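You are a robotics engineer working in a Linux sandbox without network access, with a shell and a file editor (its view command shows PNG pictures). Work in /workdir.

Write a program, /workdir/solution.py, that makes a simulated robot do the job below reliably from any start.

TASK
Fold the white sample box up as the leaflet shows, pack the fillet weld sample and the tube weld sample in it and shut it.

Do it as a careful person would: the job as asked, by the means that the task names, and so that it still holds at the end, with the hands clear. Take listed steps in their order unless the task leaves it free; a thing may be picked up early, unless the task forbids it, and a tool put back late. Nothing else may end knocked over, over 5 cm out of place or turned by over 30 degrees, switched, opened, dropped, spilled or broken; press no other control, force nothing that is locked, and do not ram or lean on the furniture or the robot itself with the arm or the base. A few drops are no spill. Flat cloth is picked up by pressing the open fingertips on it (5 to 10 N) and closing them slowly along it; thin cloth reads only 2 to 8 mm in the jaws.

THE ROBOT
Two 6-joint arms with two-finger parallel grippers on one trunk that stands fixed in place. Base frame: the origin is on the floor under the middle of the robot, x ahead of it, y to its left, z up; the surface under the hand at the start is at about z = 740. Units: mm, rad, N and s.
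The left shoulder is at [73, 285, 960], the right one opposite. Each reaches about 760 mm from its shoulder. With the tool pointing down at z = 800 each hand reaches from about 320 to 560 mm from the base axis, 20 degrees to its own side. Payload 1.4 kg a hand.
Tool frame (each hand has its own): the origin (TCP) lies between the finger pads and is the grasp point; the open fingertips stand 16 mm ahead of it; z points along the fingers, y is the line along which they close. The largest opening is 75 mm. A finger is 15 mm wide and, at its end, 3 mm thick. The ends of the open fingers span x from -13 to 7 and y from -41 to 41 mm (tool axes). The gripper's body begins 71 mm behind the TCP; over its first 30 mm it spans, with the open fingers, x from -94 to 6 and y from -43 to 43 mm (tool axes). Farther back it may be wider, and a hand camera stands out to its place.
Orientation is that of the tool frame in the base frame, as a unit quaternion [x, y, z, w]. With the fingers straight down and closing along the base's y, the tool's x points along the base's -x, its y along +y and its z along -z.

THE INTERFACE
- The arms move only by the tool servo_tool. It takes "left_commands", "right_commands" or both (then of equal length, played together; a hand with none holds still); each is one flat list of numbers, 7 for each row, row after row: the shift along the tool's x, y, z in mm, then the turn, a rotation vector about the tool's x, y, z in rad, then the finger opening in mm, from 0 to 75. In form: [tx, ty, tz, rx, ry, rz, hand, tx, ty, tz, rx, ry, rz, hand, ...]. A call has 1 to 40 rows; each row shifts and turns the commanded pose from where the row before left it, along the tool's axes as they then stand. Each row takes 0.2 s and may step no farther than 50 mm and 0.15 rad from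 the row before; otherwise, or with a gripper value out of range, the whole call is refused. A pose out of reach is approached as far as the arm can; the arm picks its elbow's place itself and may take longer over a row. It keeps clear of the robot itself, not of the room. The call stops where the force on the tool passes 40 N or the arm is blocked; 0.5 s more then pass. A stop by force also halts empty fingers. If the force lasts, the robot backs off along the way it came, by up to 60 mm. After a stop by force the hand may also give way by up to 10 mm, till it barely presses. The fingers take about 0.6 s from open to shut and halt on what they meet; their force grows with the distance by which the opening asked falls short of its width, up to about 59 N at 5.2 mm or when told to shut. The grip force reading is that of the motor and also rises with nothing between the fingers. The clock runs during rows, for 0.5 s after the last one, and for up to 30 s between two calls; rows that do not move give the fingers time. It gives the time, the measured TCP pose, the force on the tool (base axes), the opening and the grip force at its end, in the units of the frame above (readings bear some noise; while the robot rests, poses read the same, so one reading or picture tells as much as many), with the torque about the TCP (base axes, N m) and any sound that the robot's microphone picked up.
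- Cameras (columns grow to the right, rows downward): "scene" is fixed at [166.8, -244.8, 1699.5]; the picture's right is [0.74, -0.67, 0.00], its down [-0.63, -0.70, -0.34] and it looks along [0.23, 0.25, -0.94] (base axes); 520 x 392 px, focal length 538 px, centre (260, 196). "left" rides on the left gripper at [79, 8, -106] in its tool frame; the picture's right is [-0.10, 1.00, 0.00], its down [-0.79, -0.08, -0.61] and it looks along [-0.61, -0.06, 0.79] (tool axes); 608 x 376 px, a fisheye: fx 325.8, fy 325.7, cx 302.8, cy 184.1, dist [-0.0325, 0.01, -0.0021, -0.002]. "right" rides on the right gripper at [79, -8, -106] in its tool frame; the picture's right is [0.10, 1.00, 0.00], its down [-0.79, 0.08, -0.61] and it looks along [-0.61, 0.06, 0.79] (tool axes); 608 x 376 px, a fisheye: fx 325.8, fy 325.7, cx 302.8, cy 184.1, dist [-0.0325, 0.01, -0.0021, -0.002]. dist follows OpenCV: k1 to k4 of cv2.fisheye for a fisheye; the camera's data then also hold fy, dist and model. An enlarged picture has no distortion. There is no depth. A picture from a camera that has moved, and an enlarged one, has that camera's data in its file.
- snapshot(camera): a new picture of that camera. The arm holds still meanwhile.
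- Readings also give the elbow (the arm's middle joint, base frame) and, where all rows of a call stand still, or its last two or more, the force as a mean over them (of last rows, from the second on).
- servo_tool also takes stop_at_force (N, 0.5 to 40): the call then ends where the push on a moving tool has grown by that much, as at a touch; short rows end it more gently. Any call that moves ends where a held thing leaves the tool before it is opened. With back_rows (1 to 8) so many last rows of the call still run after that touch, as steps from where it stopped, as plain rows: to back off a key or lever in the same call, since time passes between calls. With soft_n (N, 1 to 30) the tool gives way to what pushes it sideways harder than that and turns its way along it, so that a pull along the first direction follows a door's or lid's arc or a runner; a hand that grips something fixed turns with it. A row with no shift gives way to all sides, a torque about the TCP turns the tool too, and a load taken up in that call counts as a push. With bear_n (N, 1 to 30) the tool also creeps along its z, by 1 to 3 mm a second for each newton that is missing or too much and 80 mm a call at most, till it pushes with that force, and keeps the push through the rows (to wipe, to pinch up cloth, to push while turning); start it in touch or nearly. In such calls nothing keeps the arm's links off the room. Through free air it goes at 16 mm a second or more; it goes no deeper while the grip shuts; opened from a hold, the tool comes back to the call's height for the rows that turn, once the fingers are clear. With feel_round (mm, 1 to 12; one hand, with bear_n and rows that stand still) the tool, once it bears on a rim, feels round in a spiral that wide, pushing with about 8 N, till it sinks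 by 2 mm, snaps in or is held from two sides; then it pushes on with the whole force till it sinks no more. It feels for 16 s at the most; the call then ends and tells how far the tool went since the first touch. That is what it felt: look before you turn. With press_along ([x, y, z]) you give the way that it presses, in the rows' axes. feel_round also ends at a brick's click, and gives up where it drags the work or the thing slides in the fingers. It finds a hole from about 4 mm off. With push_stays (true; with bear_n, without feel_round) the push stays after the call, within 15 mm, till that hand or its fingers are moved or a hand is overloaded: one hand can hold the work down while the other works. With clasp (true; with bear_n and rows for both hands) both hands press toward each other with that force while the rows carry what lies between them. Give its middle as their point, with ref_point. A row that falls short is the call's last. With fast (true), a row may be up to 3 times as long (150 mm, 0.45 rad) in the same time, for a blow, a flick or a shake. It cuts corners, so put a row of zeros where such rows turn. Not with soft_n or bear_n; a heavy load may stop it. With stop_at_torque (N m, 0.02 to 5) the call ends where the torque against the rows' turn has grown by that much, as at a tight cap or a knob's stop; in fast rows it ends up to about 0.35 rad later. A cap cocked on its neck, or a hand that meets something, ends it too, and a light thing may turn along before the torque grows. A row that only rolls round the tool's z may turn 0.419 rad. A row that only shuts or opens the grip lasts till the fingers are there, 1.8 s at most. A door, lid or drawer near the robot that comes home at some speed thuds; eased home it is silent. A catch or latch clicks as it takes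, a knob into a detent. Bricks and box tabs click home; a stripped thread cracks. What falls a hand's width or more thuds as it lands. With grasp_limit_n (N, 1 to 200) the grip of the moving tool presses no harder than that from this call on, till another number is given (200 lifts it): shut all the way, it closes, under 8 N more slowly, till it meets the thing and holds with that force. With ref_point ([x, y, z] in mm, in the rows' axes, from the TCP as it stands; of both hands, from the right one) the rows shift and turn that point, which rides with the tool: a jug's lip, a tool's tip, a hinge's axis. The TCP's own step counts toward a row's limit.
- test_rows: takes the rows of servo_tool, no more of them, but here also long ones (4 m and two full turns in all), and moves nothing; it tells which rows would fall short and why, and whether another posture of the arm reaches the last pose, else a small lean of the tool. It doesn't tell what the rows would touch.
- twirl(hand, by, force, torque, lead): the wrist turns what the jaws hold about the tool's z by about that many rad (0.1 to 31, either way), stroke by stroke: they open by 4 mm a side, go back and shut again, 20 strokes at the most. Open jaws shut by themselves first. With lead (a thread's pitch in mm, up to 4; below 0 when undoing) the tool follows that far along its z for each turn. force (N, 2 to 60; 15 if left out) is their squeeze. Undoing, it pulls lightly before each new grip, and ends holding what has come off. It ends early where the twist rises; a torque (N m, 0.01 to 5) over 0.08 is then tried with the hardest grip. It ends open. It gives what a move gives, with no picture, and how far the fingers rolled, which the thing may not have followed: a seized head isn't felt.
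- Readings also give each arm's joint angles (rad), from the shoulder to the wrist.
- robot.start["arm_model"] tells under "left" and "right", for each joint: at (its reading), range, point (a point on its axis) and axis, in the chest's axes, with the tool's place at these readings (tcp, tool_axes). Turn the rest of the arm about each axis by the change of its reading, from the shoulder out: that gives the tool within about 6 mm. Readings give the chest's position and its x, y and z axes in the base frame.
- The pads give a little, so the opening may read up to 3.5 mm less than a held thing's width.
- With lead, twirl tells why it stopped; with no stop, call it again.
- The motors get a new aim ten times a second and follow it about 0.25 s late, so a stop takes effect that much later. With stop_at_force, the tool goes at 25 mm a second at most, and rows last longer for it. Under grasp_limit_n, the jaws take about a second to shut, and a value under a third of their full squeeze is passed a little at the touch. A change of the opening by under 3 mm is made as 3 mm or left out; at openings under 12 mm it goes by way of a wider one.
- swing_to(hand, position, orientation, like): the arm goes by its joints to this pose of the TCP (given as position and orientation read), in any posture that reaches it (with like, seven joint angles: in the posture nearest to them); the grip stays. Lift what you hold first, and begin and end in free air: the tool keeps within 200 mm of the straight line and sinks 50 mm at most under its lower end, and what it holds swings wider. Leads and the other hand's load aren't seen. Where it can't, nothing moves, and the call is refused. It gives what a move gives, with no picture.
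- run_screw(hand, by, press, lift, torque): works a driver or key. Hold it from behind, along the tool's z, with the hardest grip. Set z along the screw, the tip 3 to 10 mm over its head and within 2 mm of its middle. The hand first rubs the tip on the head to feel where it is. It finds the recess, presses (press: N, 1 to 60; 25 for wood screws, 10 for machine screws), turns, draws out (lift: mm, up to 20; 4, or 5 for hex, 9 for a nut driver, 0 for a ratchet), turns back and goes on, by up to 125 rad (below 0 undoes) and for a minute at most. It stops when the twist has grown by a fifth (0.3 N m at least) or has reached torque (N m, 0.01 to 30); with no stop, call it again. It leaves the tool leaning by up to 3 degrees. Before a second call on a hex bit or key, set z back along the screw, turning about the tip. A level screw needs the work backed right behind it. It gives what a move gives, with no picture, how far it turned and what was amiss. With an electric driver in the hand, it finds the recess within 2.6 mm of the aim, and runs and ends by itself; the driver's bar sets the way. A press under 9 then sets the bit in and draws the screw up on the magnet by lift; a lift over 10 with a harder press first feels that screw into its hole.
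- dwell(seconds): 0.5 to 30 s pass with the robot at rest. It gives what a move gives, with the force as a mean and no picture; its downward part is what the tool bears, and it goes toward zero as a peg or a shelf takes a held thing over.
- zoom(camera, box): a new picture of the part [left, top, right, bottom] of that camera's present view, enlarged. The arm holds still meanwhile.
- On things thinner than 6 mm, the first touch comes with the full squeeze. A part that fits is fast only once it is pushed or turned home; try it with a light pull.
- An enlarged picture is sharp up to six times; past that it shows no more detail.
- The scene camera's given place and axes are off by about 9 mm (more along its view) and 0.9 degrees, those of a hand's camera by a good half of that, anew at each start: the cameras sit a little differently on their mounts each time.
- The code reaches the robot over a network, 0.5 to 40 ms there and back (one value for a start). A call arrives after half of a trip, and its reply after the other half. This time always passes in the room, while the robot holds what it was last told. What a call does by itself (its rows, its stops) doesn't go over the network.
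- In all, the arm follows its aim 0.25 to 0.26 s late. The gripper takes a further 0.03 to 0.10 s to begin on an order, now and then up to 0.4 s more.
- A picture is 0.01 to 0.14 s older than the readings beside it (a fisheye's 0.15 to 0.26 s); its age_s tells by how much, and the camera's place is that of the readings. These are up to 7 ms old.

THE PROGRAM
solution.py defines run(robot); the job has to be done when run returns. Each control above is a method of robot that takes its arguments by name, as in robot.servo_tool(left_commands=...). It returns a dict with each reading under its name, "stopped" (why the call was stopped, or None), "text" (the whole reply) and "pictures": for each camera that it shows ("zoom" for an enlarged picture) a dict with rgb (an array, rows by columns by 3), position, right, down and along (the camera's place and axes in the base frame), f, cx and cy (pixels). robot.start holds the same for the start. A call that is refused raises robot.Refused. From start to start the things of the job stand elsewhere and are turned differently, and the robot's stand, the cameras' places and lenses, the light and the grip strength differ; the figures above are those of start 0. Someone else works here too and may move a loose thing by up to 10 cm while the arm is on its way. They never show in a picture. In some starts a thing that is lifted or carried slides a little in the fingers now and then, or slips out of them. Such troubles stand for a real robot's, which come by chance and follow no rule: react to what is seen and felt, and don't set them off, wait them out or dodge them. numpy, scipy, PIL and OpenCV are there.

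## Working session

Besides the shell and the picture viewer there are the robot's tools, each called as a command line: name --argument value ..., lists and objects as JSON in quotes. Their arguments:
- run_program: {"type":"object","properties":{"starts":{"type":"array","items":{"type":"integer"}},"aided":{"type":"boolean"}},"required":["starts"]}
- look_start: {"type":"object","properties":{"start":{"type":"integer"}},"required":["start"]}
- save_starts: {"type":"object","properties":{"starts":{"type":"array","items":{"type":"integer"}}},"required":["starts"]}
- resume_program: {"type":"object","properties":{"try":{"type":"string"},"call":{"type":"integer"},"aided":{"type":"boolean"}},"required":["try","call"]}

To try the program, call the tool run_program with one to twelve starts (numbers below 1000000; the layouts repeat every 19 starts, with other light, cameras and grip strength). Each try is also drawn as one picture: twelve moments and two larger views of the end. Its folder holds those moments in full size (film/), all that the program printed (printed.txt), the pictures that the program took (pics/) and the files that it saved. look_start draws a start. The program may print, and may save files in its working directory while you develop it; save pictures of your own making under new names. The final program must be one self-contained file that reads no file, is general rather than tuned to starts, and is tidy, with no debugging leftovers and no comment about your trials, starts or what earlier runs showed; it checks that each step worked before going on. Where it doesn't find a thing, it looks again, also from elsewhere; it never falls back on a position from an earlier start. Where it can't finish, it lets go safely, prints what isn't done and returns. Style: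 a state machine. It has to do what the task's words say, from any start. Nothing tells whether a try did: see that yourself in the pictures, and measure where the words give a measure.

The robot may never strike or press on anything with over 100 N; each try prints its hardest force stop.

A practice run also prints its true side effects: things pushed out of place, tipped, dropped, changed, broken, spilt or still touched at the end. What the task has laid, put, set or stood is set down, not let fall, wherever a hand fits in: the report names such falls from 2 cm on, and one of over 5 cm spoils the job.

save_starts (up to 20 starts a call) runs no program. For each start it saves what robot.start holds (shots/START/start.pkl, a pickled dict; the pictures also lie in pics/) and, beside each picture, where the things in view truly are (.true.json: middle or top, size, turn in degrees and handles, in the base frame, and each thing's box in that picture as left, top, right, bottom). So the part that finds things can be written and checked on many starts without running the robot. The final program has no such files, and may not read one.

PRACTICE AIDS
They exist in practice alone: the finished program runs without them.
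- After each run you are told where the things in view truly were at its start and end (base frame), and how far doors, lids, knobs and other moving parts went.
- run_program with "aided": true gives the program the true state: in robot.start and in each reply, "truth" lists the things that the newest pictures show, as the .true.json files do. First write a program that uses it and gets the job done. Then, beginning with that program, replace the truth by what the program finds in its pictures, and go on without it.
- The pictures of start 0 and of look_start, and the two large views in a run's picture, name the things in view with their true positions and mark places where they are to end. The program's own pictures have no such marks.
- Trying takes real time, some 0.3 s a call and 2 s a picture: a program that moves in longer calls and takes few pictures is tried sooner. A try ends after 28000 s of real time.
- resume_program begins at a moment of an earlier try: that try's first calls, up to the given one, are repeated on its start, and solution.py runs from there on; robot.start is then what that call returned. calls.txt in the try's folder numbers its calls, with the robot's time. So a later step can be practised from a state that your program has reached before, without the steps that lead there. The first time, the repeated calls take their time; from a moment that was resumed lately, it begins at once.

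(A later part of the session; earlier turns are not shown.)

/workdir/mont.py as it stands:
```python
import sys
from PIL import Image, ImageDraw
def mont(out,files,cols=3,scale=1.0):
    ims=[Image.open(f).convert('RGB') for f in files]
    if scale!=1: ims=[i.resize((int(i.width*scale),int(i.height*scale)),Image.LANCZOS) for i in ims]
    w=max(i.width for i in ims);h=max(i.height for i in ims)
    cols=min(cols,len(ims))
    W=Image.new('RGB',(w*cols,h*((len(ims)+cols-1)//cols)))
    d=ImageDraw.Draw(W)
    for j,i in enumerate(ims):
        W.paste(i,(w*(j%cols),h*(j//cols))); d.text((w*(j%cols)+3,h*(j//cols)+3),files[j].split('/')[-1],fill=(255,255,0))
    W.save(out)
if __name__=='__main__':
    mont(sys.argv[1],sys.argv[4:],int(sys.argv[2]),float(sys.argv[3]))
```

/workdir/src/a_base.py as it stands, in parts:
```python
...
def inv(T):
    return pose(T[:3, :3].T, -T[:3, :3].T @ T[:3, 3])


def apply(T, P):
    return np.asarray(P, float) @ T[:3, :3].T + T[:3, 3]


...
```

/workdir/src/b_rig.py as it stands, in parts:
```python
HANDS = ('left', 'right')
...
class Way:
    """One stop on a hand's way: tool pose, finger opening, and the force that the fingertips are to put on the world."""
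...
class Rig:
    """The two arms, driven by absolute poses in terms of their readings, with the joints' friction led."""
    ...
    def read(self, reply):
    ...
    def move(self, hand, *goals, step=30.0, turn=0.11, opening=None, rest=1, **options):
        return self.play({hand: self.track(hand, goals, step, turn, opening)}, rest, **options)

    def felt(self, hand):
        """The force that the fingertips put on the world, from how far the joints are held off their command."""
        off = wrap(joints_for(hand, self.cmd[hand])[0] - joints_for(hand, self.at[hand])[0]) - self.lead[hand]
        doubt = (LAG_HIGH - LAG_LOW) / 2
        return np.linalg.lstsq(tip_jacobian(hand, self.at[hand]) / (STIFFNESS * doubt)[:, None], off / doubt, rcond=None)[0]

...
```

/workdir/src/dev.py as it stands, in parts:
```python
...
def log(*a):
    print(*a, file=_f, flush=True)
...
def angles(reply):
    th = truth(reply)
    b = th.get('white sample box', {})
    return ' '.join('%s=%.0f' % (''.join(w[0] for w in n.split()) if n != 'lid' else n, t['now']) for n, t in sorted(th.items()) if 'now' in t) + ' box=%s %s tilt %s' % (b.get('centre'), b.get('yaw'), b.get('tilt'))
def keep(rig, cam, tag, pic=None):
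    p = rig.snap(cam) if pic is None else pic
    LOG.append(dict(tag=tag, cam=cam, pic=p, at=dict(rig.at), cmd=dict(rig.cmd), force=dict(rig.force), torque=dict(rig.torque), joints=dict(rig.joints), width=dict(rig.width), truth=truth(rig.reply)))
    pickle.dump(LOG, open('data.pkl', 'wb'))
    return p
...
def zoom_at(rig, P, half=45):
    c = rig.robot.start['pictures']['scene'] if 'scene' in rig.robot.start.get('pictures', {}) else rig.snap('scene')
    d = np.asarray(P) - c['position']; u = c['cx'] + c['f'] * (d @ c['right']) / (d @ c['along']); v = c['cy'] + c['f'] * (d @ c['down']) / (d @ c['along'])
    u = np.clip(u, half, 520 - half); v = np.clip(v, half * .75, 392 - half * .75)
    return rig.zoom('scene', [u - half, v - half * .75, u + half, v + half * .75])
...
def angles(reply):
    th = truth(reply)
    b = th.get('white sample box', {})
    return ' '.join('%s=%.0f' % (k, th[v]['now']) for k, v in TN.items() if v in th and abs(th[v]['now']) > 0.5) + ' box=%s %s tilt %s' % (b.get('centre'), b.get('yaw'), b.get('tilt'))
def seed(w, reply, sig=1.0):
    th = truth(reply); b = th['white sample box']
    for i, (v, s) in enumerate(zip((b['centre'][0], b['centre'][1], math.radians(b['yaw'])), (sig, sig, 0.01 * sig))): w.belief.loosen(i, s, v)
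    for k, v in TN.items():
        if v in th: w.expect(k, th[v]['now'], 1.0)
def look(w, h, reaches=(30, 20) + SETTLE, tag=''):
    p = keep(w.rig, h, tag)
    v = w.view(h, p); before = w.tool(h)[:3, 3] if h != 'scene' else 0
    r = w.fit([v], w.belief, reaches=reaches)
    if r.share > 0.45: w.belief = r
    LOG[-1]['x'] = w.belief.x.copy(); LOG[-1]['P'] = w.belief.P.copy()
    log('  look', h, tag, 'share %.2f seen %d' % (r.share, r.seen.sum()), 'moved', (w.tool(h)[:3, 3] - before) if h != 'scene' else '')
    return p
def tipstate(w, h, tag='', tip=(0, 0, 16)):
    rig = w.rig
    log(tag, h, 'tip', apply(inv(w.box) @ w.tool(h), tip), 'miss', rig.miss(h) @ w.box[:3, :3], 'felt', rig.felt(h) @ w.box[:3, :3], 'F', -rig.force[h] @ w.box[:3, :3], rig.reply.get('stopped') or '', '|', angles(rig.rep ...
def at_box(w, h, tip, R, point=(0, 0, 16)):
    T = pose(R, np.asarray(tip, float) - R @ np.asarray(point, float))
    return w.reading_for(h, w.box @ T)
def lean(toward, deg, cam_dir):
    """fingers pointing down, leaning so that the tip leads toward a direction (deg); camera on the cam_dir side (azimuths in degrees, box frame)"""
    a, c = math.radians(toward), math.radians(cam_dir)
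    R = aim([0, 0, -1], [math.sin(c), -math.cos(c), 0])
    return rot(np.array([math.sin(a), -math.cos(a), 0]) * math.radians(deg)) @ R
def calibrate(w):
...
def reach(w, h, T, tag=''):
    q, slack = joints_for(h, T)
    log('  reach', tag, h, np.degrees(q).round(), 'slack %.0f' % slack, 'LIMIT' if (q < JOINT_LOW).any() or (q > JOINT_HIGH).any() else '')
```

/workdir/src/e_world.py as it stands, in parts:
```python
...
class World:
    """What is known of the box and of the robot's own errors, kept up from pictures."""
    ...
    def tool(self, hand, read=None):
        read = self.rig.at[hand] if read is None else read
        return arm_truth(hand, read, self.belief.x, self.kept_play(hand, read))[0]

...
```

```bash
cd /workdir && cat src/e_world.py src/dev.py exp3.py mk.sh last.sh viz.py
```

```text
# The filter's state: the box, its creases, the scene camera's error and, for each arm, its errors.
BOX, ANGLES, SCENE = slice(0, 3), slice(3, 17), slice(17, 23)
ARM = {'left': 23, 'right': 51}
OFFSET, SAG, FOOT, MOUNT, PLAY = 0, 6, 10, 16, 22
ARM_SIGMA = np.array([0.02, 0.02, 0.02, 0.04, 0.03, 0.03] + [0.002, 0.002, 0.015, 0.01] + [4.0] * 3 + [0.012] * 3
                     + [3.5] * 3 + [0.006] * 3 + [0.0035, 0.003, 0.003, 0.009, 0.006, 0.006])
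SCENE_SIGMA = np.array([8.0, 8.0, 12.0, 0.012, 0.012, 0.012])
TIP_CORNER = np.array([6.0, 38.8, 16.0])
SETTLE = (14, 10, 7, 5, 4, 3, 3)


def skew(v):
    return np.array([[0, -v[2], v[1]], [v[2], 0, -v[0]], [-v[1], v[0], 0]])


def arm_truth(hand, read, x, play=1.0):
    """The true tool pose for a read one, and how a point riding on the tool moves with the arm's errors."""
    e = x[ARM[hand]:ARM[hand] + len(ARM_SIGMA)]
    points, axes = joint_axes(hand, joints_for(hand, read)[0])
    masses = (((points[1] + points[2]) / 2, 1.4, 1), ((points[2] + points[3]) / 2, 1.0, 2), (points[4], 0.6, 3),
              (apply(read, [-CRANK, 0, -100]), 0.8, 5))
    load = np.array([sum(-9.81e-3 * m * np.cross(c - points[j], UP) @ axes[j] for c, m, last in masses if last >= j)
                     for j in range(1, 5)])
    slip = e[OFFSET:SAG] + play * e[PLAY:]
    slip[1:5] += e[SAG:FOOT] * load
    T = pose(p=e[FOOT:FOOT + 3]) @ turned_about(points[0], e[FOOT + 3:MOUNT])
    for point, axis, angle in zip(points, axes, slip):
        T = T @ turned_about(point, axis * angle)

    def jacobian(at):
        J = np.zeros((6, len(ARM_SIGMA)))
        J[:, OFFSET:SAG] = np.vstack([np.cross(axes, at - points).T, axes.T])
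        J[:, SAG:FOOT] = J[:, 1:5] * load
        J[:, FOOT:MOUNT] = np.eye(6)
        J[:3, FOOT + 3:MOUNT] = -skew(at - points[0])
        J[:, PLAY:] = J[:, OFFSET:SAG] * play
        return J

    return T @ read, jacobian


class Belief:
    """A mean and a covariance, with how well they explained the last pictures."""

    def __init__(self, x, P):
        self.x, self.P = x.copy(), P.copy()
        self.seen, self.matched = np.zeros(len(NAMES)), np.zeros(len(NAMES))
        self.share = self.score = 0.0

    def loosen(self, index, sigma, value=None):
        """Adds doubt to one entry; with a value, starts it afresh."""
        if value is not None:
            self.x[index] = value
            self.P[index, :] = self.P[:, index] = 0
        self.P[index, index] += sigma ** 2

    def panel_share(self, name):
        k = NAMES.index(name)
        return self.matched[k] / max(self.seen[k], 1.0)


class World:
    """What is known of the box and of the robot's own errors, kept up from pictures."""

    def __init__(self, rig):
        self.rig = rig
        sigma = np.concatenate([[200.0, 200.0, 1.0], np.full(14, 0.3), SCENE_SIGMA, ARM_SIGMA, ARM_SIGMA])
        self.belief = Belief(np.zeros(len(sigma)), np.diag(sigma ** 2))
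        self.mount = {h: pose(aim([-0.6095, -0.0598 * SIDE[h], 0.7906], [-0.787, -0.0767 * SIDE[h], -0.6124]),
                              [79.4, 7.8 * SIDE[h], -106.3]) for h in HANDS}
        self.last_look = {h: rig.at[h].copy() for h in HANDS}

    @property
    def box(self):
        return box_pose(self.belief.x)

    @property
    def angles(self):
        return dict(zip(CREASES, self.belief.x[ANGLES]))

    def expect(self, crease, value, sigma):
        self.belief.loosen(3 + CREASES.index(crease), sigma, value)

    def nudged(self, mm, degrees):
        """The box may have moved by about this much."""
        for index, sigma in enumerate((mm, mm, math.radians(degrees))):
            self.belief.loosen(index, sigma)

    def kept_play(self, hand, read):
        step = inv(self.last_look[hand]) @ read
        return 0.8 * math.exp(-np.linalg.norm(step[:3, 3]) / 150 - np.linalg.norm(rotvec(step[:3, :3])) / 0.6)

    def tool(self, hand, read=None):
        read = self.rig.at[hand] if read is None else read
        return arm_truth(hand, read, self.belief.x, self.kept_play(hand, read))[0]

    def reading_for(self, hand, T):
        """The pose that the readings show when the tool truly stands at T."""
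        read = T
        for _ in range(3):
            read = read @ inv(self.tool(hand, read)) @ T
        return read

    def camera(self, view, x):
        """The true place of a view's camera, and its twist by the state."""
        J = np.zeros((6, len(x)))
        if view.read is None:
            J[:, SCENE] = np.eye(6)
            e, T = x[SCENE], view.cam.T
            return pose(rot(e[3:]) @ T[:3, :3], T[:3, 3] + e[:3]), J
        first = ARM[view.name]
        tool, jacobian = arm_truth(view.name, view.read, x)
        C = tool @ self.true_mount(view.name, x)
        J[:, first:first + len(ARM_SIGMA)] = jacobian(C[:3, 3])
        J[:3, first + MOUNT:first + MOUNT + 3] = J[3:, first + MOUNT + 3:first + PLAY] = tool[:3, :3]
        return C, J

    def true_mount(self, hand, x):
        e, M = x[ARM[hand] + MOUNT:ARM[hand] + PLAY], self.mount[hand]
        return pose(rot(e[3:]) @ M[:3, :3], M[:3, 3] + e[:3])

    def view(self, name, picture):
        """Prepares a picture: notes the hand's pose and blanks out what the robot hides."""
        cam, b = Camera(picture), self.belief
        view = View(name, cam, None if name == 'scene' else cam.T @ inv(self.mount[name]))
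        if view.read is not None:
            kept = self.kept_play(name, view.read)
            part = slice(ARM[name] + PLAY, ARM[name] + len(ARM_SIGMA))
            b.x[part] *= kept
            b.P[part, :] *= kept
            b.P[:, part] *= kept
            b.P[part, part] += (1 - kept ** 2) * np.diag(ARM_SIGMA[PLAY:] ** 2)
            self.last_look[name] = view.read
        back = inv(self.camera(view, b.x)[0])
        for h in HANDS:
            if h == name:
                hulls = [apply(inv(self.true_mount(h, b.x)), p) for p in gripper_hulls(self.rig.width[h])]
            else:
                hulls = [apply(back, p) for p in arm_hulls(h, self.tool(h), self.rig.width[h])]
            view.usable[hull_mask(cam, hulls, 4)] = 0
        return view

    def fit(self, views, prior, start=None, reaches=SETTLE):
        """The belief after laying the model's edges on those in the views."""
        x = (prior.x if start is None else start).copy()
        root = np.linalg.cholesky(prior.P + 1e-12 * np.eye(len(x)))
        information = np.eye(len(x))
        for reach in reaches:
            rows = []
            for view in views:
                C, twist = self.camera(view, x)
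                index, uv, normal, J_view, J_state, density = project_edges(view, C, x[:17])
                if len(index):
                    shift, strength = nearest_edges(view, uv, normal, reach)
                    J = J_view @ twist
                    J[:, :17] += J_state
                    rows.append((J @ root, shift, strength * density))
            if not rows:
                break
            J, shift, weight = (np.concatenate(part) for part in zip(*rows))
            pull = np.linalg.solve(root, prior.x - x)
            step = np.zeros(len(x))
            for width in (0.6 * reach, 0.4 * reach, 0.25 * reach):
                w = weight / (1 + ((shift - J @ step) / width) ** 2) ** 2 / (2.0 + 0.3 * reach * reach)
                information = np.eye(len(x)) + (J.T * w) @ J
                step = np.linalg.solve(information, pull + J.T @ (w * shift))
            x += root @ step
        result = Belief(x, root @ np.linalg.solve(information, root.T))
        result.P = (result.P + result.P.T) / 2
        for view in views:
            index, uv, normal, _, _, density = project_edges(view, self.camera(view, x)[0], x[:17])
            if len(index):
                shift, strength = nearest_edges(view, uv, normal, 3)
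                hit = density * strength * np.exp(-0.5 * (shift / 1.2) ** 2)
                result.seen += np.bincount(EDGE_PANEL[index], density, len(NAMES))
                result.matched += np.bincount(EDGE_PANEL[index], hit, len(NAMES))
        result.share = result.matched.sum() / max(result.seen.sum(), 1.0)
        surprise = np.sum(np.linalg.solve(root, x - prior.x) ** 2)
        result.score = result.matched.sum() - 0.3 * result.seen.sum() - 0.5 * surprise
        return result

    def see_fingertips(self, hand, picture):
        """Finds how the hand's camera sits from where the open fingertips show; True if both did."""
        cam, b = Camera(picture), self.belief
        corners = np.array([TIP_CORNER * [1, s, 1] + [0, s * (self.rig.width[hand] - 75) / 2, 0] for s in (1, -1)])

        def shown(x):
            return cam.pixels(apply(inv(self.true_mount(hand, x)), corners))

        found = [fingertip(cam.rgb, uv) for uv in shown(b.x)]
        if any(tip is None for tip in found):
            return False
        J = np.zeros((4, len(b.x)))
        for k in range(ARM[hand] + MOUNT, ARM[hand] + PLAY):
            step = 1e-3 * np.eye(len(b.x))[k]
            J[:, k] = (shown(b.x + step) - shown(b.x)).ravel() / 1e-3
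        miss = (np.array(found) - shown(b.x)).ravel()
        S = J @ b.P @ J.T + 0.6 ** 2 * np.eye(4)
        if miss @ np.linalg.solve(S, miss) > 25:
            return False
        gain = b.P @ J.T @ np.linalg.inv(S)
        b.x += gain @ miss
        b.P -= gain @ S @ gain.T
        return True


def fingertip(rgb, near, reach=30):
    """The point of the dark finger that rises into the window round near, or None."""
    left, top = int(near[0]) - reach, int(near[1]) - reach
    zoom = 4
    grey = cv2.resize(rgb[top:top + 2 * reach + 20, left:left + 2 * reach, 0].astype(np.float32), None,
                      fx=zoom, fy=zoom, interpolation=cv2.INTER_CUBIC)
    dark, light = np.percentile(grey[-20 * zoom:], 15), np.median(grey[:reach * zoom])
    if light < 1.6 * dark + 15:
        return None
    count, labels, stats, _ = cv2.connectedComponentsWithStats((grey < (dark + light) / 2).astype(np.uint8))
    rising = [k for k in range(1, count) if stats[k, 1] + stats[k, 3] == len(grey) and stats[k, 1] > 2 * zoom]
    if not rising:
        return None
    k = max(rising, key=lambda k: stats[k, 4])
    row = stats[k, 1]
    widths = [np.sum(labels[min(row + d * zoom, len(grey) - 1)] == k) / zoom for d in (2, 12)]
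    if not (3 < widths[0] < 12 and 9 < widths[1] < 24):
        return None
    column = np.flatnonzero(labels[row + zoom] == k).mean()
    return np.array([left + (column + 0.5) / zoom - 0.5, top + row / zoom - 0.5])


import pickle
LOG = []
_f = open('log.txt', 'w')
np.set_printoptions(precision=1, suppress=True, linewidth=200)
def log(*a):
    print(*a, file=_f, flush=True)
def truth(reply):
    return {t['name'].replace('white sample box ', ''): t for t in reply.get('truth', [])}
def true_box(reply):
    th = truth(reply)
    c = np.array(th['white sample box']['centre'][:2]); v = np.zeros(2)
    y = math.radians(th['white sample box']['yaw'])
    return pose(rot([0, 0, y]), [c[0], c[1], 740.0])
def angles(reply):
    th = truth(reply)
    b = th.get('white sample box', {})
    return ' '.join('%s=%.0f' % (''.join(w[0] for w in n.split()) if n != 'lid' else n, t['now']) for n, t in sorted(th.items()) if 'now' in t) + ' box=%s %s tilt %s' % (b.get('centre'), b.get('yaw'), b.get('tilt'))
def keep(rig, cam, tag, pic=None):
    p = rig.snap(cam) if pic is None else pic
    LOG.append(dict(tag=tag, cam=cam, pic=p, at=dict(rig.at), cmd=dict(rig.cmd), force=dict(rig.force), torque=dict(rig.torque), joints=dict(rig.joints), width=dict(rig.width), truth=truth(rig.reply)))
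    pickle.dump(LOG, open('data.pkl', 'wb'))
    return p
def state(rig, h, tag=''):
    log(tag, h, 'at', rig.at[h][:3, 3], 'cmd-at', rig.cmd[h][:3, 3] - rig.at[h][:3, 3], 'dR', np.degrees(rotvec(rig.cmd[h][:3, :3] @ rig.at[h][:3, :3].T)), 'F', rig.force[h], 'w', rig.width[h], rig.reply.get('stopped') or '')
def zoom_at(rig, P, half=45):
    c = rig.robot.start['pictures']['scene'] if 'scene' in rig.robot.start.get('pictures', {}) else rig.snap('scene')
    d = np.asarray(P) - c['position']; u = c['cx'] + c['f'] * (d @ c['right']) / (d @ c['along']); v = c['cy'] + c['f'] * (d @ c['down']) / (d @ c['along'])
    u = np.clip(u, half, 520 - half); v = np.clip(v, half * .75, 392 - half * .75)
    return rig.zoom('scene', [u - half, v - half * .75, u + half, v + half * .75])
TN={'side+':'right side','side-':'left side','back ear+':'right back ear','back ear-':'left back ear','front ear+':'right front ear','front ear-':'left front ear','front':'front wall','top':'wall top','inner':'inner wall','back':'back wall','lid':'lid','wing+':'right lid wing','wing-':'left lid wing','flap':'lid flap'}
def angles(reply):
    th = truth(reply)
    b = th.get('white sample box', {})
    return ' '.join('%s=%.0f' % (k, th[v]['now']) for k, v in TN.items() if v in th and abs(th[v]['now']) > 0.5) + ' box=%s %s tilt %s' % (b.get('centre'), b.get('yaw'), b.get('tilt'))
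def seed(w, reply, sig=1.0):
    th = truth(reply); b = th['white sample box']
    for i, (v, s) in enumerate(zip((b['centre'][0], b['centre'][1], math.radians(b['yaw'])), (sig, sig, 0.01 * sig))): w.belief.loosen(i, s, v)
    for k, v in TN.items():
        if v in th: w.expect(k, th[v]['now'], 1.0)
def look(w, h, reaches=(30, 20) + SETTLE, tag=''):
    p = keep(w.rig, h, tag)
    v = w.view(h, p); before = w.tool(h)[:3, 3] if h != 'scene' else 0
    r = w.fit([v], w.belief, reaches=reaches)
    if r.share > 0.45: w.belief = r
    LOG[-1]['x'] = w.belief.x.copy(); LOG[-1]['P'] = w.belief.P.copy()
    log('  look', h, tag, 'share %.2f seen %d' % (r.share, r.seen.sum()), 'moved', (w.tool(h)[:3, 3] - before) if h != 'scene' else '')
    return p
def tipstate(w, h, tag='', tip=(0, 0, 16)):
    rig = w.rig
    log(tag, h, 'tip', apply(inv(w.box) @ w.tool(h), tip), 'miss', rig.miss(h) @ w.box[:3, :3], 'felt', rig.felt(h) @ w.box[:3, :3], 'F', -rig.force[h] @ w.box[:3, :3], rig.reply.get('stopped') or '', '|', angles(rig.reply))
def at_box(w, h, tip, R, point=(0, 0, 16)):
    T = pose(R, np.asarray(tip, float) - R @ np.asarray(point, float))
    return w.reading_for(h, w.box @ T)
def lean(toward, deg, cam_dir):
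    """fingers pointing down, leaning so that the tip leads toward a direction (deg); camera on the cam_dir side (azimuths in degrees, box frame)"""
    a, c = math.radians(toward), math.radians(cam_dir)
    R = aim([0, 0, -1], [math.sin(c), -math.cos(c), 0])
    return rot(np.array([math.sin(a), -math.cos(a), 0]) * math.radians(deg)) @ R
def calibrate(w):
    rig = w.rig
    park = {'left': pose(aim([0,0,-1],[0,1,0]), [300, 350, 950]), 'right': pose(aim([0,0,-1],[0,1,0]), [300, -300, 950])}
    rig.play({h: rig.track(h, [park[h]]) for h in HANDS})
    keep(rig, 'scene', 'scene')
    for h in HANDS:
        s = SIDE[h]
        for i, (p, cd) in enumerate([((40, 0, 130), 180 - 40 * s), ((30, 60 * s, 50), 180 - 90 * s), ((60, 0, 50), 180)]):
            rig.move(h, at_box(w, h, p, lean(0, 0, cd)), rest=3, opening=75 if i == 0 else 0)
            pic = look(w, h, (40, 30, 20) + SETTLE)
            if i == 0: log('tips', w.see_fingertips(h, pic), w.belief.x[ARM[h] + MOUNT:ARM[h] + MOUNT + 3])
        rig.move(h, at_box(w, h, (50, 0, 150), lean(0, 0, 180)), park[h])
    return park
def reach(w, h, T, tag=''):
    q, slack = joints_for(h, T)
    log('  reach', tag, h, np.degrees(q).round(), 'slack %.0f' % slack, 'LIMIT' if (q < JOINT_LOW).any() or (q > JOINT_HIGH).any() else '')


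def run(robot):
    rig = Rig(robot); w = World(rig); seed(w, robot.start)
    park = calibrate(w)
    Rh = lean(90, 25, 200)
    rig.move('right', at_box(w, 'right', (-10, -45, 40), Rh), opening=0); look(w, 'right')
    T = at_box(w, 'right', (-10, -45, 3), Rh)
    rig.move('right', T, Way(T, push=(0, 0, -12)), step=8); tipstate(w, 'right', 'hold')
    R = lean(180, 10, 100); h = 'left'
    sgn = np.sign(R[0, 1]); pt = (-1.5, sgn * 20, 16)
    T = at_box(w, h, (142, 50, 25), R, pt); reach(w, h, T)
    rig.move(h, at_box(w, h, (110, 50, 60), R, pt), T, opening=40, rest=3); look(w, h); tipstate(w, h, 'hover', pt)
    for p, f in (((142, 50, 1), (0, 0, 0)), ((142, 50, 1), (0, 0, -2)), ((135, 50, 1), (0, 0, -2)), ((135, 50, 1), (-2, 0, -2)), ((135, 50, 1), (-4, 0, -1))):
        rig.move(h, Way(at_box(w, h, p, R, pt), push=f), step=4); tipstate(w, h, str(p), pt)
    keep(rig, h, ''); keep(rig, 'scene', 'z', zoom_at(rig, apply(w.box, [80, 0, 30]), 70))
    for a in (5, 10, 15, 20, 30, 45, 60, 75, 90, 0):
        if a == 0:
            rig.move(h, at_box(w, h, (125, 50, 45), R, pt), step=5, opening=75); tipstate(w, h, 'back', pt); break
        r = math.radians(a); rad = max(45, 58.5 - a * .3)
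        rig.move(h, Way(at_box(w, h, (76.5 + rad * math.cos(r), 50, rad * math.sin(r)), R, pt), push=(-4 * max(0, 1 - a / 60), 0, 0)), step=3); tipstate(w, h, 'a=%d' % a, pt)
        if a in (20, 60, 90): keep(rig, h, ''); keep(rig, 'scene', 'z', zoom_at(rig, apply(w.box, [80, 0, 30]), 70))
    rig.move(h, at_box(w, h, (125, 70, 80), R, pt), step=10); keep(rig, 'scene', 'z', zoom_at(rig, apply(w.box, [80, 0, 30]), 70)); tipstate(w, h, 'off', pt)
    rig.read(robot.dwell(seconds=10)); tipstate(w, h, 'later', pt)
#!/bin/bash
cd /workdir; cat src/[a-y]_*.py src/dev.py "$@" > solution.py; python3 -c "import ast;ast.parse(open('solution.py').read())"
#!/bin/bash
# usage: last.sh [grep pattern for pics] [cols] [scale] [n last]
cd /workdir; R=$(ls -d runs/*|tail -1); cat $R/log.txt | cut -c1-${W:-260}; tail -5 $R/printed.txt
[ -n "$1" ] && python3 mont.py tmp/a.png ${2:-3} ${3:-0.85} $(ls $R/pics/*.png | grep -E "$1" | tail -${4:-9})
import sys,pickle,glob,re
src=''.join(open(f).read() for f in sorted(glob.glob('/workdir/src/[a-y]_*.py')))
exec(compile(src,'lib','exec'))
np.set_printoptions(precision=1,suppress=True,linewidth=200)
TN={'side+':'right side','side-':'left side','back ear+':'right back ear','back ear-':'left back ear','front ear+':'right front ear','front ear-':'left front ear','front':'front wall','top':'wall top','inner':'inner wall','back':'back wall','lid':'lid','wing+':'right lid wing','wing-':'left lid wing','flap':'lid flap'}
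def tstate(th):
    b=th['white sample box']
    return pose(rot([0,0,math.radians(b['yaw'])]),[*b['centre'][:2],740]),{k:th[v]['now'] for k,v in TN.items() if v in th}
def draw(cam,CB,ang,img=None,col=(0,255,0),s=1):
    """CB: box -> camera"""
    if img is None: img=cv2.resize(cam.rgb,None,fx=s,fy=s,interpolation=cv2.INTER_CUBIC)
    for n,T in panel_poses(ang).items():
        o=np.array(PANELS[n][3]);M=CB@T
        z=1.5*np.sign(inv(M)[2,3])
        pts=np.concatenate([np.linspace(o[i],o[(i+1)%len(o)],12) for i in range(len(o))])
        P=apply(M,np.c_[pts,np.full(len(pts),z)])
        uv=(cam.pixels(P)+.5)*s-.5
        if (P[:,2]>-20).all(): cv2.polylines(img,[np.round(uv*16).astype(np.int32)],True,col,1,cv2.LINE_AA,4)
    return img
def sheet(ims,cols,out='/workdir/tmp/a.png',scale=1,labels=None):
    h=max(i.shape[0] for i in ims);w=max(i.shape[1] for i in ims);cols=min(cols,len(ims))
    W=np.zeros((h*((len(ims)+cols-1)//cols),w*cols,3),np.uint8)
    for j,i in enumerate(ims):
        W[h*(j//cols):h*(j//cols)+i.shape[0],w*(j%cols):w*(j%cols)+i.shape[1]]=i
        if labels: cv2.putText(W,str(labels[j]),(w*(j%cols)+4,h*(j//cols)+16),0,0.55,(255,255,0),1,cv2.LINE_AA)
    if scale!=1: W=cv2.resize(W,None,fx=scale,fy=scale,interpolation=cv2.INTER_AREA)
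    cv2.imwrite(out,W[...,::-1])
```

View /workdir/start0/pics/000_scene.png

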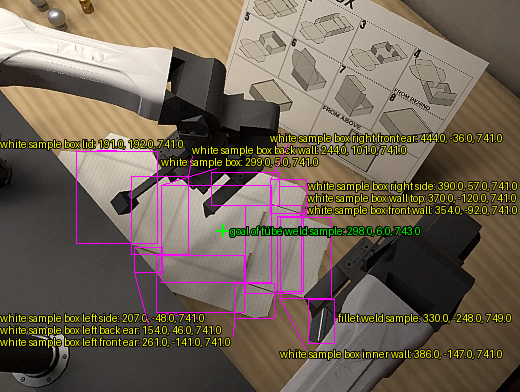

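```bash
cd /workdir && ls runs/007*/ runs/007*/pics && cat runs/007*/log.txt && cat runs/007*/calls.txt | cut -c1-250 | tail -40; ls pics | head
```

```text
runs/007_start16/:
calls.txt
data.pkl
film
film.png
log.txt
pics
printed.txt
solution.py

runs/007_start16/pics:
000_left.json
000_left.png
000_right.json
000_right.png
000_scene.json
000_scene.png
002_scene.json
002_scene.png
004_left.json
004_left.png
007_left.json
007_left.png
009_left.json
009_left.png
013_right.json
013_right.png
016_right.json
016_right.png
018_right.json
018_right.png
022_right.json
022_right.png
026_left.json
026_left.png
033_left.json
033_left.png
034_zoom.json
034_zoom.png
040_left.json
040_left.png
041_zoom.json
041_zoom.png
046_left.json
046_left.png
047_zoom.json
047_zoom.png
051_left.json
051_left.png
052_zoom.json
052_zoom.png
055_zoom.json
055_zoom.png
  look left  share 0.90 seen 342 moved [ -3.1 -13.4   0.1]
tips True [-0.6 -3.2  1.8]
  look left  share 0.90 seen 254 moved [-1.  -2.4  0.9]
  look left  share 0.95 seen 295 moved [-0.5  0.9 -1.3]
  look right  share 0.94 seen 362 moved [ 1.4  6.  -7.1]
tips True [-2.5 -0.8  6.7]
  look right  share 0.94 seen 305 moved [0.3 1.1 1.4]
  look right  share 0.97 seen 305 moved [-0.8  0.6  0.1]
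  look right  share 0.91 seen 353 moved [ 1.2 -1.2  1.6]
hold right tip [ -9.4 -47.7   4.2] miss [-0.5  2.6 -1.3] felt [ -0.2   1.  -13.1] F [ -2.    1.1 -13.3]  |  box=[273.0, 34.0, 741.0] 1.0 tilt 0
  reach  left [ 34.  57.  67.  68.  85. -44.] slack 55 
  look left  share 0.90 seen 272 moved [ 1.2 -3.6 -0.5]
hover left tip [103.4  80.5  71.7] miss [0. 0. 0.] felt [0. 0. 0.] F [-4.1  2.6  0.7]  |  box=[273.0, 34.0, 741.0] 1.0 tilt 0
(142, 50, 1) left tip [141.5  53.    9. ] miss [ 0.6 -2.8 -7.9] felt [-0.  -0.2  0.4] F [ 3.9 -1.9  0. ]  |  box=[273.0, 34.0, 741.0] 1.0 tilt 0
(142, 50, 1) left tip [143.4  51.9   3.3] miss [-1.2 -1.9 -2.1] felt [-0.1 -0.2 -0.2] F [ 0.8 -1.1 -0.7]  |  box=[273.0, 34.0, 741.0] 1.0 tilt 0
(135, 50, 1) left tip [141.7  51.2   3.4] miss [-6.2 -1.2 -1.6] felt [-0.6 -0.1 -0.6] F [-5.8  2.5  1. ]  |  box=[273.0, 34.0, 741.0] 1.0 tilt 0
(135, 50, 1) left tip [132.4  52.2   3.9] miss [ 2.5 -2.  -3.1] felt [-1.4  0.1 -0.6] F [-2.2  1.3  0.2]  |  box=[272.0, 34.0, 742.0] 1.0 tilt 0
(135, 50, 1) left tip [115.8  54.8   5.6] miss [17.8 -3.9 -6.7] felt [-1.5  0.3 -1.2] F [-1.5  1.3  0.3]  |  box=[260.0, 33.0, 741.0] 5.0 tilt 0
a=5 left tip [107.3  59.7   8.4] miss [23.9 -8.2 -6.4] felt [-0.1 -0.3  0.7] F [-3.1  2.1  1.7]  |  box=[260.0, 33.0, 742.0] 5.0 tilt 0
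a=10 left tip [106.3  58.1  14.5] miss [23.  -6.6 -7.7] felt [-0.1 -0.1 -0.2] F [-5.   2.   2.3]  |  box=[260.0, 33.0, 742.0] 5.0 tilt 0
a=15 left tip [105.9  56.8  18.5] miss [21.  -5.5 -7.1] felt [ 0.1  0.1 -0.7] F [-1.9  1.1  0.9]  |  box=[260.0, 33.0, 742.0] 5.0 tilt 0
a=20 left tip [104.7  57.   23.4] miss [19.5 -5.9 -7.8] felt [ 0.3  0.1 -0.6] F [-4.8  2.7  2. ]  |  box=[260.0, 33.0, 742.0] 5.0 tilt 0
a=30 left tip [103.6  55.7  29.8] miss [14.6 -4.9 -6.9] felt [ 0.4  0.2 -0.2] F [-3.1  2.2  1.2]  |  box=[260.0, 33.0, 741.0] 5.0 tilt 0
a=45 left tip [103.8  53.5  37.2] miss [ 4.3 -3.  -5.8] felt [-0.3  0.1  0. ] F [-4.8  1.7  1.6]  |  box=[260.0, 33.0, 741.0] 5.0 tilt 0
a=60 left tip [102.   51.   44.8] miss [-2.6 -0.8 -5.4] felt [-0.4  0.1 -0.4] F [-3.1  1.3  0.3]  |  box=[260.0, 33.0, 741.0] 5.0 tilt 0
a=75 left tip [99.6 51.3 47.2] miss [-10.8  -1.3  -3.1] felt [-0.8  0.  -2.1] F [-2.9  0.5  0.4]  |  box=[260.0, 33.0, 741.0] 5.0 tilt 0
a=90 left tip [99.6 51.3 47.2] miss [-22.2  -1.5  -1.5] felt [-1.2  0.  -5.6] F [-3.   1.1  1.3]  |  box=[260.0, 33.0, 742.0] 5.0 tilt 0
back left tip [145.4  52.5  48.5] miss [-19.6  -2.5  -2.9] felt [-0.8 -0.1 -6.3] F [ 3.5 -1.7 -0.6]  |  box=[259.0, 33.0, 741.0] 5.0 tilt 0
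off left tip [142.3  73.6  81.2] miss [-16.8  -3.5  -1. ] felt [-0.4 -0.1 -5.5] F [-2.4  1.5  0. ]  |  box=[259.0, 33.0, 741.0] 5.0 tilt 0
later left tip [142.5  74.1  81.6] miss [-16.9  -3.9  -1.4] felt [-0.5 -0.2 -5.5] F [-2.2  0.8  0.2]  |  box=[259.0, 33.0, 741.0] 5.0 tilt 0
8 13.0 s snapshot
9 16.8 s servo_tool
10 20.3 s servo_tool
11 20.3 s snapshot
12 23.4 s servo_tool
13 23.4 s snapshot
14 27.6 s servo_tool
15 27.6 s snapshot
16 31.6 s servo_tool
17 34.5 s servo_tool
18 34.6 s snapshot
19 37.0 s servo_tool
20 40.1 s servo_tool
21 40.1 s snapshot
22 45.3 s servo_tool
23 46.3 s servo_tool
24 47.4 s servo_tool
25 48.3 s servo_tool
26 49.3 s servo_tool
27 49.3 s snapshot
28 49.3 s zoom
29 50.5 s servo_tool
30 51.6 s servo_tool
31 52.8 s servo_tool
32 53.9 s servo_tool
33 53.9 s snapshot
34 54.0 s zoom
35 55.5 s servo_tool
36 57.2 s servo_tool
37 58.8 s servo_tool
38 58.8 s snapshot
39 58.9 s zoom
40 60.0 s servo_tool
41 60.7 s servo_tool
42 60.8 s snapshot
43 60.8 s zoom
44 63.6 s servo_tool
45 65.3 s servo_tool
46 65.3 s zoom
47 75.9 s dwell
```

```bash
cd /workdir && python3 mont.py tmp/a.png 3 0.85 runs/007*/pics/0{26_left,33_left,34_zoom,40_left,41_zoom,46_left,47_zoom,51_left,52_zoom}.png; ls tmp | head -50
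```

```text
a.png
b.png
fit1.pkl
m0.png
m1.png
```

View /workdir/tmp/a.png

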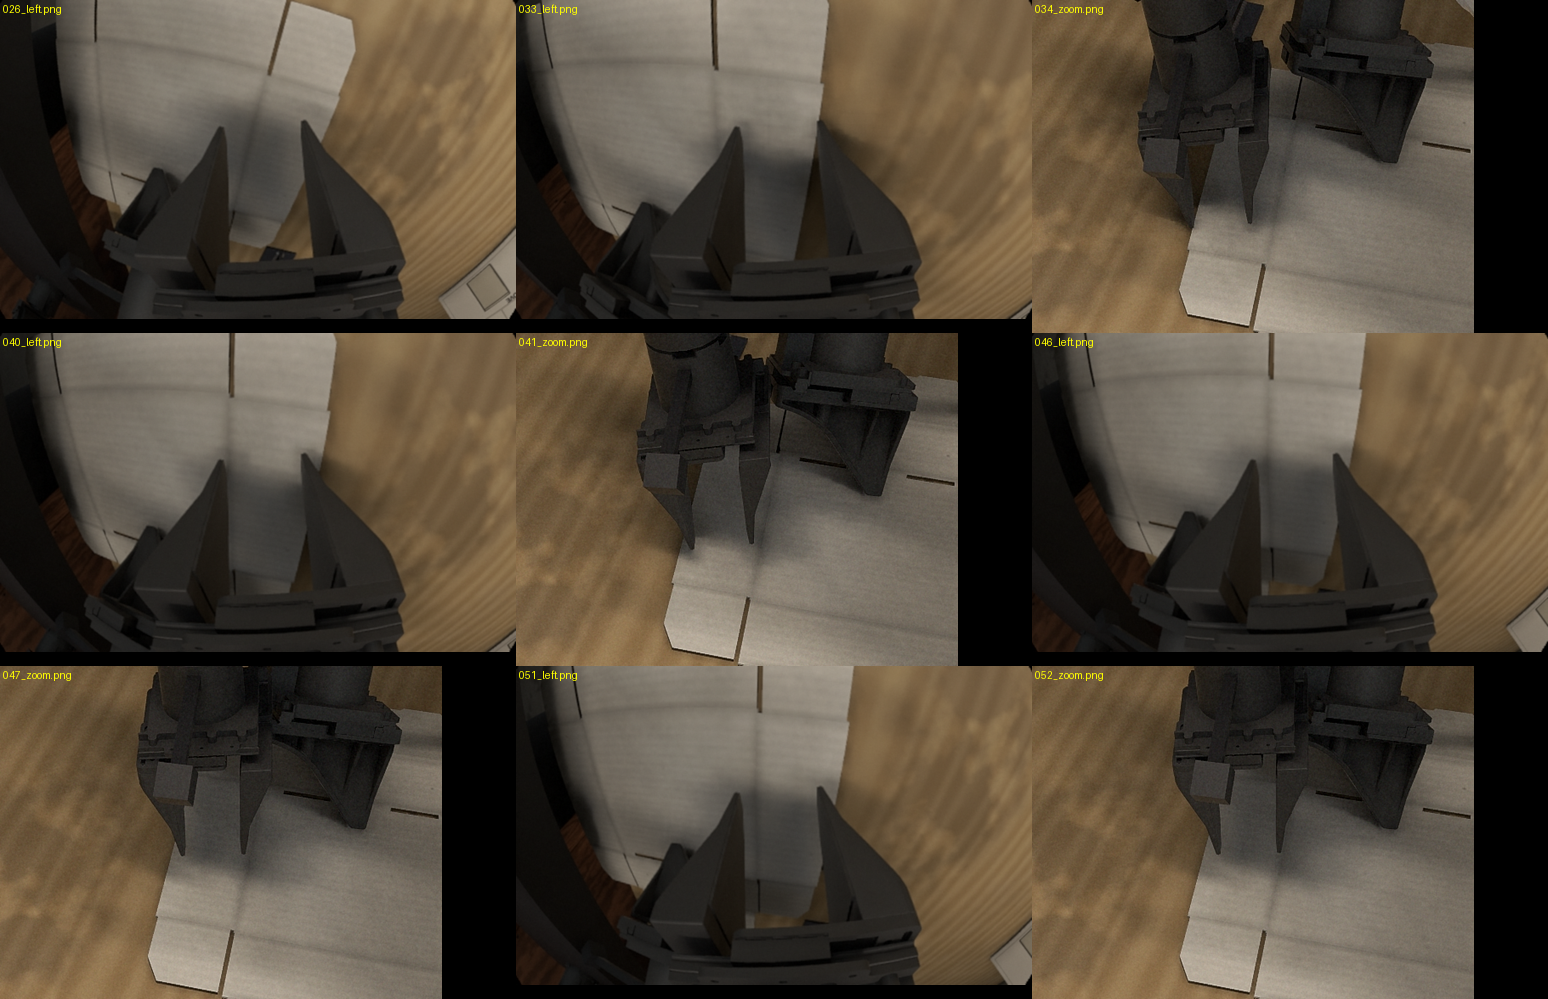

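```bash
cd /workdir && cat > t7.py <<'E'
exec(open('viz.py').read())
D=pickle.load(open('runs/007_start16/data.pkl','rb'))
for d in D[7:]:
    b=d['truth'].get('white sample box',{})
    print(d['cam'],d['at']['right'][:3,3],d['at']['left'][:3,3],d['cmd']['left'][:3,3],d['force']['right'],d['force']['left'],b.get('centre'),b.get('yaw'))
E
python3 t7.py; cat runs/007*/printed.txt | tail; ls runs/007*/film
```

```text
right [268.2 -21.5 793.3] [301.  354.  952.8] [301.6 350.9 956. ] [-1.  -2.   1.1] [ 0.2 -0.1 -0.5] [273.0, 34.0, 741.0] 1.0
left [266.7 -20.8 757.6] [360.1 123.2 834.2] [360.1 123.2 834.2] [ 0.5 -1.1  1.9] [ 4.1 -2.5 -0.7] [273.0, 34.0, 741.0] 1.0
left [266.5 -20.7 757.9] [374.6 100.2 769.3] [364.7  98.4 765.9] [-0.4 -0.3  0.7] [ 1.5 -1.3 -0.3] [260.0, 33.0, 741.0] 5.0
scene [266.5 -20.7 757.9] [374.6 100.2 769.3] [364.7  98.4 765.9] [-0.4 -0.3  0.7] [ 1.5 -1.3 -0.3] [260.0, 33.0, 741.0] 5.0
left [266.5 -20.8 757.8] [363.9 101.8 787.6] [362.9  98.3 785.9] [-0.6 -1.   0.4] [ 4.8 -2.6 -2. ] [260.0, 33.0, 742.0] 5.0
scene [266.5 -20.8 757.8] [363.9 101.8 787.6] [362.9  98.3 785.9] [-0.6 -1.   0.4] [ 4.8 -2.6 -2. ] [260.0, 33.0, 742.0] 5.0
left [266.5 -20.8 757.8] [360.   96.3 806.6] [356.5  93.1 804.7] [-0.6  0.1 -0.3] [ 3.1 -1.2 -0.3] [260.0, 33.0, 741.0] 5.0
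scene [266.5 -20.8 757.8] [360.   96.3 806.6] [356.5  93.1 804.7] [-0.6  0.1 -0.3] [ 3.1 -1.2 -0.3] [260.0, 33.0, 741.0] 5.0
left [266.4 -20.9 757.8] [357.6  96.5 808.9] [334.4  92.5 810.7] [0.7 0.5 0.7] [ 3.  -1.1 -1.3] [260.0, 33.0, 742.0] 5.0
scene [266.4 -20.9 757.8] [357.6  96.5 808.9] [334.4  92.5 810.7] [0.7 0.5 0.7] [ 3.  -1.1 -1.3] [260.0, 33.0, 742.0] 5.0
scene [265.4 -21.4 757.7] [398.7 119.2 843.6] [381.8 118.3 847.1] [ 0.1 -0.3  1.6] [ 2.4 -1.5  0. ] [259.0, 33.0, 741.0] 5.0
00_0s.png
01_3s.png
02_9s.png
03_17s.png
04_23s.png
05_32s.png
06_45s.png
07_50s.png
08_56s.png
09_61s.png
10_76s.png
11_76s.png
```

```bash
cd /workdir && cat shots/16/pics/000_scene.true.json | head -80; ls shots/16 shots/16/pics
```

```text
{"time_s": 0.0, "things": [{"name": "white sample box", "centre": [273.0, 34.0, 741.0], "size": [153.0, 163.0, 3.0], "yaw": 1.0, "tilt": 0, "foot_top_z": [740.0, 743.0], "box": [310, 191, 387, 253]}, {"name": "fillet weld sample", "centre": [423.0, -137.0, 749.0], "size": [80.0, 40.0, 18.0], "yaw": 90.0, "tilt": 0, "foot_top_z": [740.0, 758.0], "box": [296, 155, 316, 175]}, {"name": "white sample box inside", "top": [273.0, 35.0, 743.0], "size": [126.0, 126.0], "yaw": 1.0}, {"name": "tube weld sample", "centre": [556.0, -212.0, 751.0], "size": [90.0, 20.0, 20.0], "yaw": 86.0, "tilt": 1, "foot_top_z": [740.0, 761.0], "box": [261, 128, 279, 150]}, {"name": "white sample box back wall", "centre": [271.0, 144.0, 741.0], "moves": "turns", "axis": [1.0, 0.02, 0.0], "pivot": [272.0, 115.0, 741.0], "now": -0.0, "shut_open": [90.0, 0.0], "box": [304, 237, 379, 274]}, {"name": "white sample box right side", "centre": [379.0, 35.0, 741.0], "moves": "turns", "axis": [0.02, -1.0, 0.0], "pivot": [350.0, 35.0, 741.0], "now": -0.0, "shut_open": [90.0, 0.0], "box":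 [286, 187, 325, 236]}, {"name": "white sample box right back ear", "centre": [377.0, 143.0, 741.0], "handles": [[372.0, 165.0, 741.0]], "moves": "turns", "axis": [1.0, 0.02, 0.0], "pivot": [378.0, 114.0, 741.0], "now": 0.0, "shut_open": [90.0, 0.0], "box": [282, 230, 309, 256]}, {"name": "white sample box left side", "centre": [168.0, 32.0, 741.0], "moves": "turns", "axis": [-0.02, 1.0, 0.0], "pivot": [197.0, 32.0, 741.0], "now": -0.0, "shut_open": [90.0, 0.0], "box": [379, 205, 404, 256]}, {"name": "white sample box inner wall", "centre": [276.0, -142.0, 741.0], "handles": [[276.0, -162.0, 741.0]], "moves": "turns", "axis": [-1.0, -0.02, 0.0], "pivot": [276.0, -113.0, 741.0], "now": -0.0, "shut_open": [90.0, 0.0], "box": [338, 164, 389, 187]}, {"name": "white sample box left back ear", "centre": [166.0, 139.0, 741.0], "handles": [[177.0, 162.0, 741.0]], "moves": "turns", "axis": [1.0, 0.02, 0.0], "pivot": [166.0, 110.0, 741.0], "now": 0.0, "shut_open": [90.0, 0.0], "box": [377, 252, 397, 278]}, {"name": "white sample box front wall", "centre": [275.0, -77.0, 741.0], "moves": "turns", "axis": [-1.0, -0.02, 0.0], "pivot": [275.0, -48.0, 741.0], "now": -0.0, "shut_open": [90.0, 0.0], "box": [325, 177, 389, 204]}, {"name": "white sample box right front ear", "centre": [381.0, -72.0, 741.0], "handles": [[377.0, -95.0, 741.0]], "moves": "turns", "axis": [-1.0, -0.02, 0.0], "pivot": [381.0, -43.0, 741.0], "now": -0.0, "shut_open": [90.0, 0.0], "box": [304, 174, 328, 192]}, {"name": "white sample box lid", "centre": [270.0, 250.0, 741.0], "moves": "turns", "axis": [1.0, 0.02, 0.0], "pivot": [271.0, 173.0, 741.0], "now": 0.0, "shut_open": [90.0, 0.0], "box": [287, 256, 374, 339]}, {"name": "white sample box wall top", "centre": [276.0, -110.0, 741.0], "moves": "turns", "axis":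 [-1.0, -0.02, 0.0], "pivot": [276.0, -106.0, 741.0], "now": -0.0, "shut_open": [90.0, 0.0], "box": [331, 176, 388, 189]}, {"name": "white sample box right lid wing", "centre": [364.0, 255.0, 741.0], "handles": [[383.0, 269.0, 741.0]], "moves": "turns", "axis": [0.02, -1.0, 0.0], "pivot": [342.0, 251.0, 741.0], "now": 0.0, "shut_open": [90.0, 0.0], "box": [267, 258, 306, 313]}, {"name": "white sample box left front ear", "centre": [170.0, -76.0, 741.0], "handles": [[181.0, -98.0, 741.0]], "moves": "turns", "axis": [-1.0, -0.02, 0.0], "pivot": [168.0, -46.0, 741.0], "now": -0.0, "shut_open": [90.0, 0.0], "box": [388, 190, 406, 208]}]}shots/16:
pics
start.pkl

shots/16/pics:
000_left.json
000_left.png
000_left.true.json
000_right.json
000_right.png
000_right.true.json
000_scene.json
000_scene.png
000_scene.true.json
```

```bash
cd /workdir && cat >> src/dev.py <<'E'
class Rec:
    """dev wrapper: counts calls, logs stops"""
    def __init__(self, robot, n=0):
        self.r, self.n, self.start, self.Refused, self.verbose = robot, n, robot.start, robot.Refused, False
        self.last_truth = robot.start
    def __getattr__(self, name):
        f = getattr(self.r, name)
        def call(**k):
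            out = f(**k); self.n += 1
            if out.get('truth'): self.last_truth = out
            if out.get('stopped') or self.verbose: log('   !! call', self.n, name, out.get('stopped'), '::', out['text'][:700].replace('\n', ' | '))
            return out
        return call
def ckpt(w, name, **extra):
    rig = w.rig
    d = dict(n=rig.robot.n, rig={k: v for k, v in rig.__dict__.items() if k not in ('robot', 'reply')},
             w={k: (v.__dict__ if isinstance(v, Belief) else v) for k, v in w.__dict__.items() if k != 'rig'}, extra=extra)
    pickle.dump(d, open('ck_%s.pkl' % name, 'wb')); log('CKPT', name, 'call', rig.robot.n)
def restore(robot, path):
    d = pickle.load(open('/workdir/runs/' + path, 'rb'))
    rig = Rig.__new__(Rig); rig.__dict__.update(d['rig']); rig.robot = Rec(robot, d['n']); rig.reply = robot.start
    w = World(rig); b = d['w'].pop('belief'); w.__dict__.update(d['w']); w.belief.__dict__.update(b)
    return rig, w, d['extra']
def both(w, tag=''):
    rig = w.rig; B = w.box
    log(tag, ' '.join('%s tip %s felt %s F %s;' % (h[0], apply(inv(B) @ w.tool(h), (0, 0, 16)), rig.felt(h) @ B[:3, :3], -rig.force[h] @ B[:3, :3]) for h in HANDS), angles(rig.reply))
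def shot(w, P=(0, 0, 30), half=70):
    keep(w.rig, 'scene', 'z', zoom_at(w.rig, apply(w.box, P), half))
E
cat > exp4.py <<'E'


def run(robot):
    rig = Rig(Rec(robot)); w = World(rig); seed(w, robot.start)
    park = calibrate(w)
    ckpt(w, 'cal')
    Rh = lean(60, 40, 240)
    rig.move('right', at_box(w, 'right', (0, -30, 40), Rh), opening=0); look(w, 'right')
    T = at_box(w, 'right', (0, -30, 3), Rh)
    rig.robot.verbose = True
    rig.move('right', T, Way(T, push=(0, 0, -12)), step=8); both(w, 'hold')
    rig.robot.verbose = False
    R = lean(250, 25, 90); h = 'left'
    sgn = np.sign(R[0, 1]); pt = (-1.5, sgn * 15, 16)
    T = at_box(w, h, (142, 30, 25), R, pt); reach(w, h, T)
    rig.move(h, at_box(w, h, (130, 60, 80), R, pt), T, opening=30, rest=3); both(w, 'hover'); look(w, h)
    ckpt(w, 'hover')
    for p, f in (((141, 30, 1), (0, 0, 0)), ((141, 30, 1), (0, 0, -2)), ((135, 30, 1), (0, 0, -2)), ((135, 30, 1), (-2, 0, -2)), ((135, 30, 1), (-3.5, 0, -1))):
        rig.move(h, Way(at_box(w, h, p, R, pt), push=f), step=4); tipstate(w, h, str(p), pt)
    both(w); keep(rig, h, ''); shot(w, [80, 0, 30])
    for a in (5, 10, 15, 20, 30, 45, 60, 75, 90, 0):
        if a == 0:
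            rig.move(h, at_box(w, h, (125, 30, 45), R, pt), step=5, opening=75); tipstate(w, h, 'back', pt); break
        r = math.radians(a); rad = max(45, 58.5 - a * .3)
        rig.move(h, Way(at_box(w, h, (76.5 + rad * math.cos(r), 30, rad * math.sin(r)), R, pt), push=(-3.5 * max(0, 1 - a / 60), 0, 0)), step=3); tipstate(w, h, 'a=%d' % a, pt)
        if a in (20, 60, 90): keep(rig, h, ''); shot(w, [80, 0, 30])
    rig.move(h, at_box(w, h, (125, 70, 80), R, pt), step=10); shot(w, [80, 0, 30]); tipstate(w, h, 'off', pt)
    rig.read(robot.dwell(seconds=10)); both(w, 'later')
E
./mk.sh exp4.py
```

```text
(no output)
```

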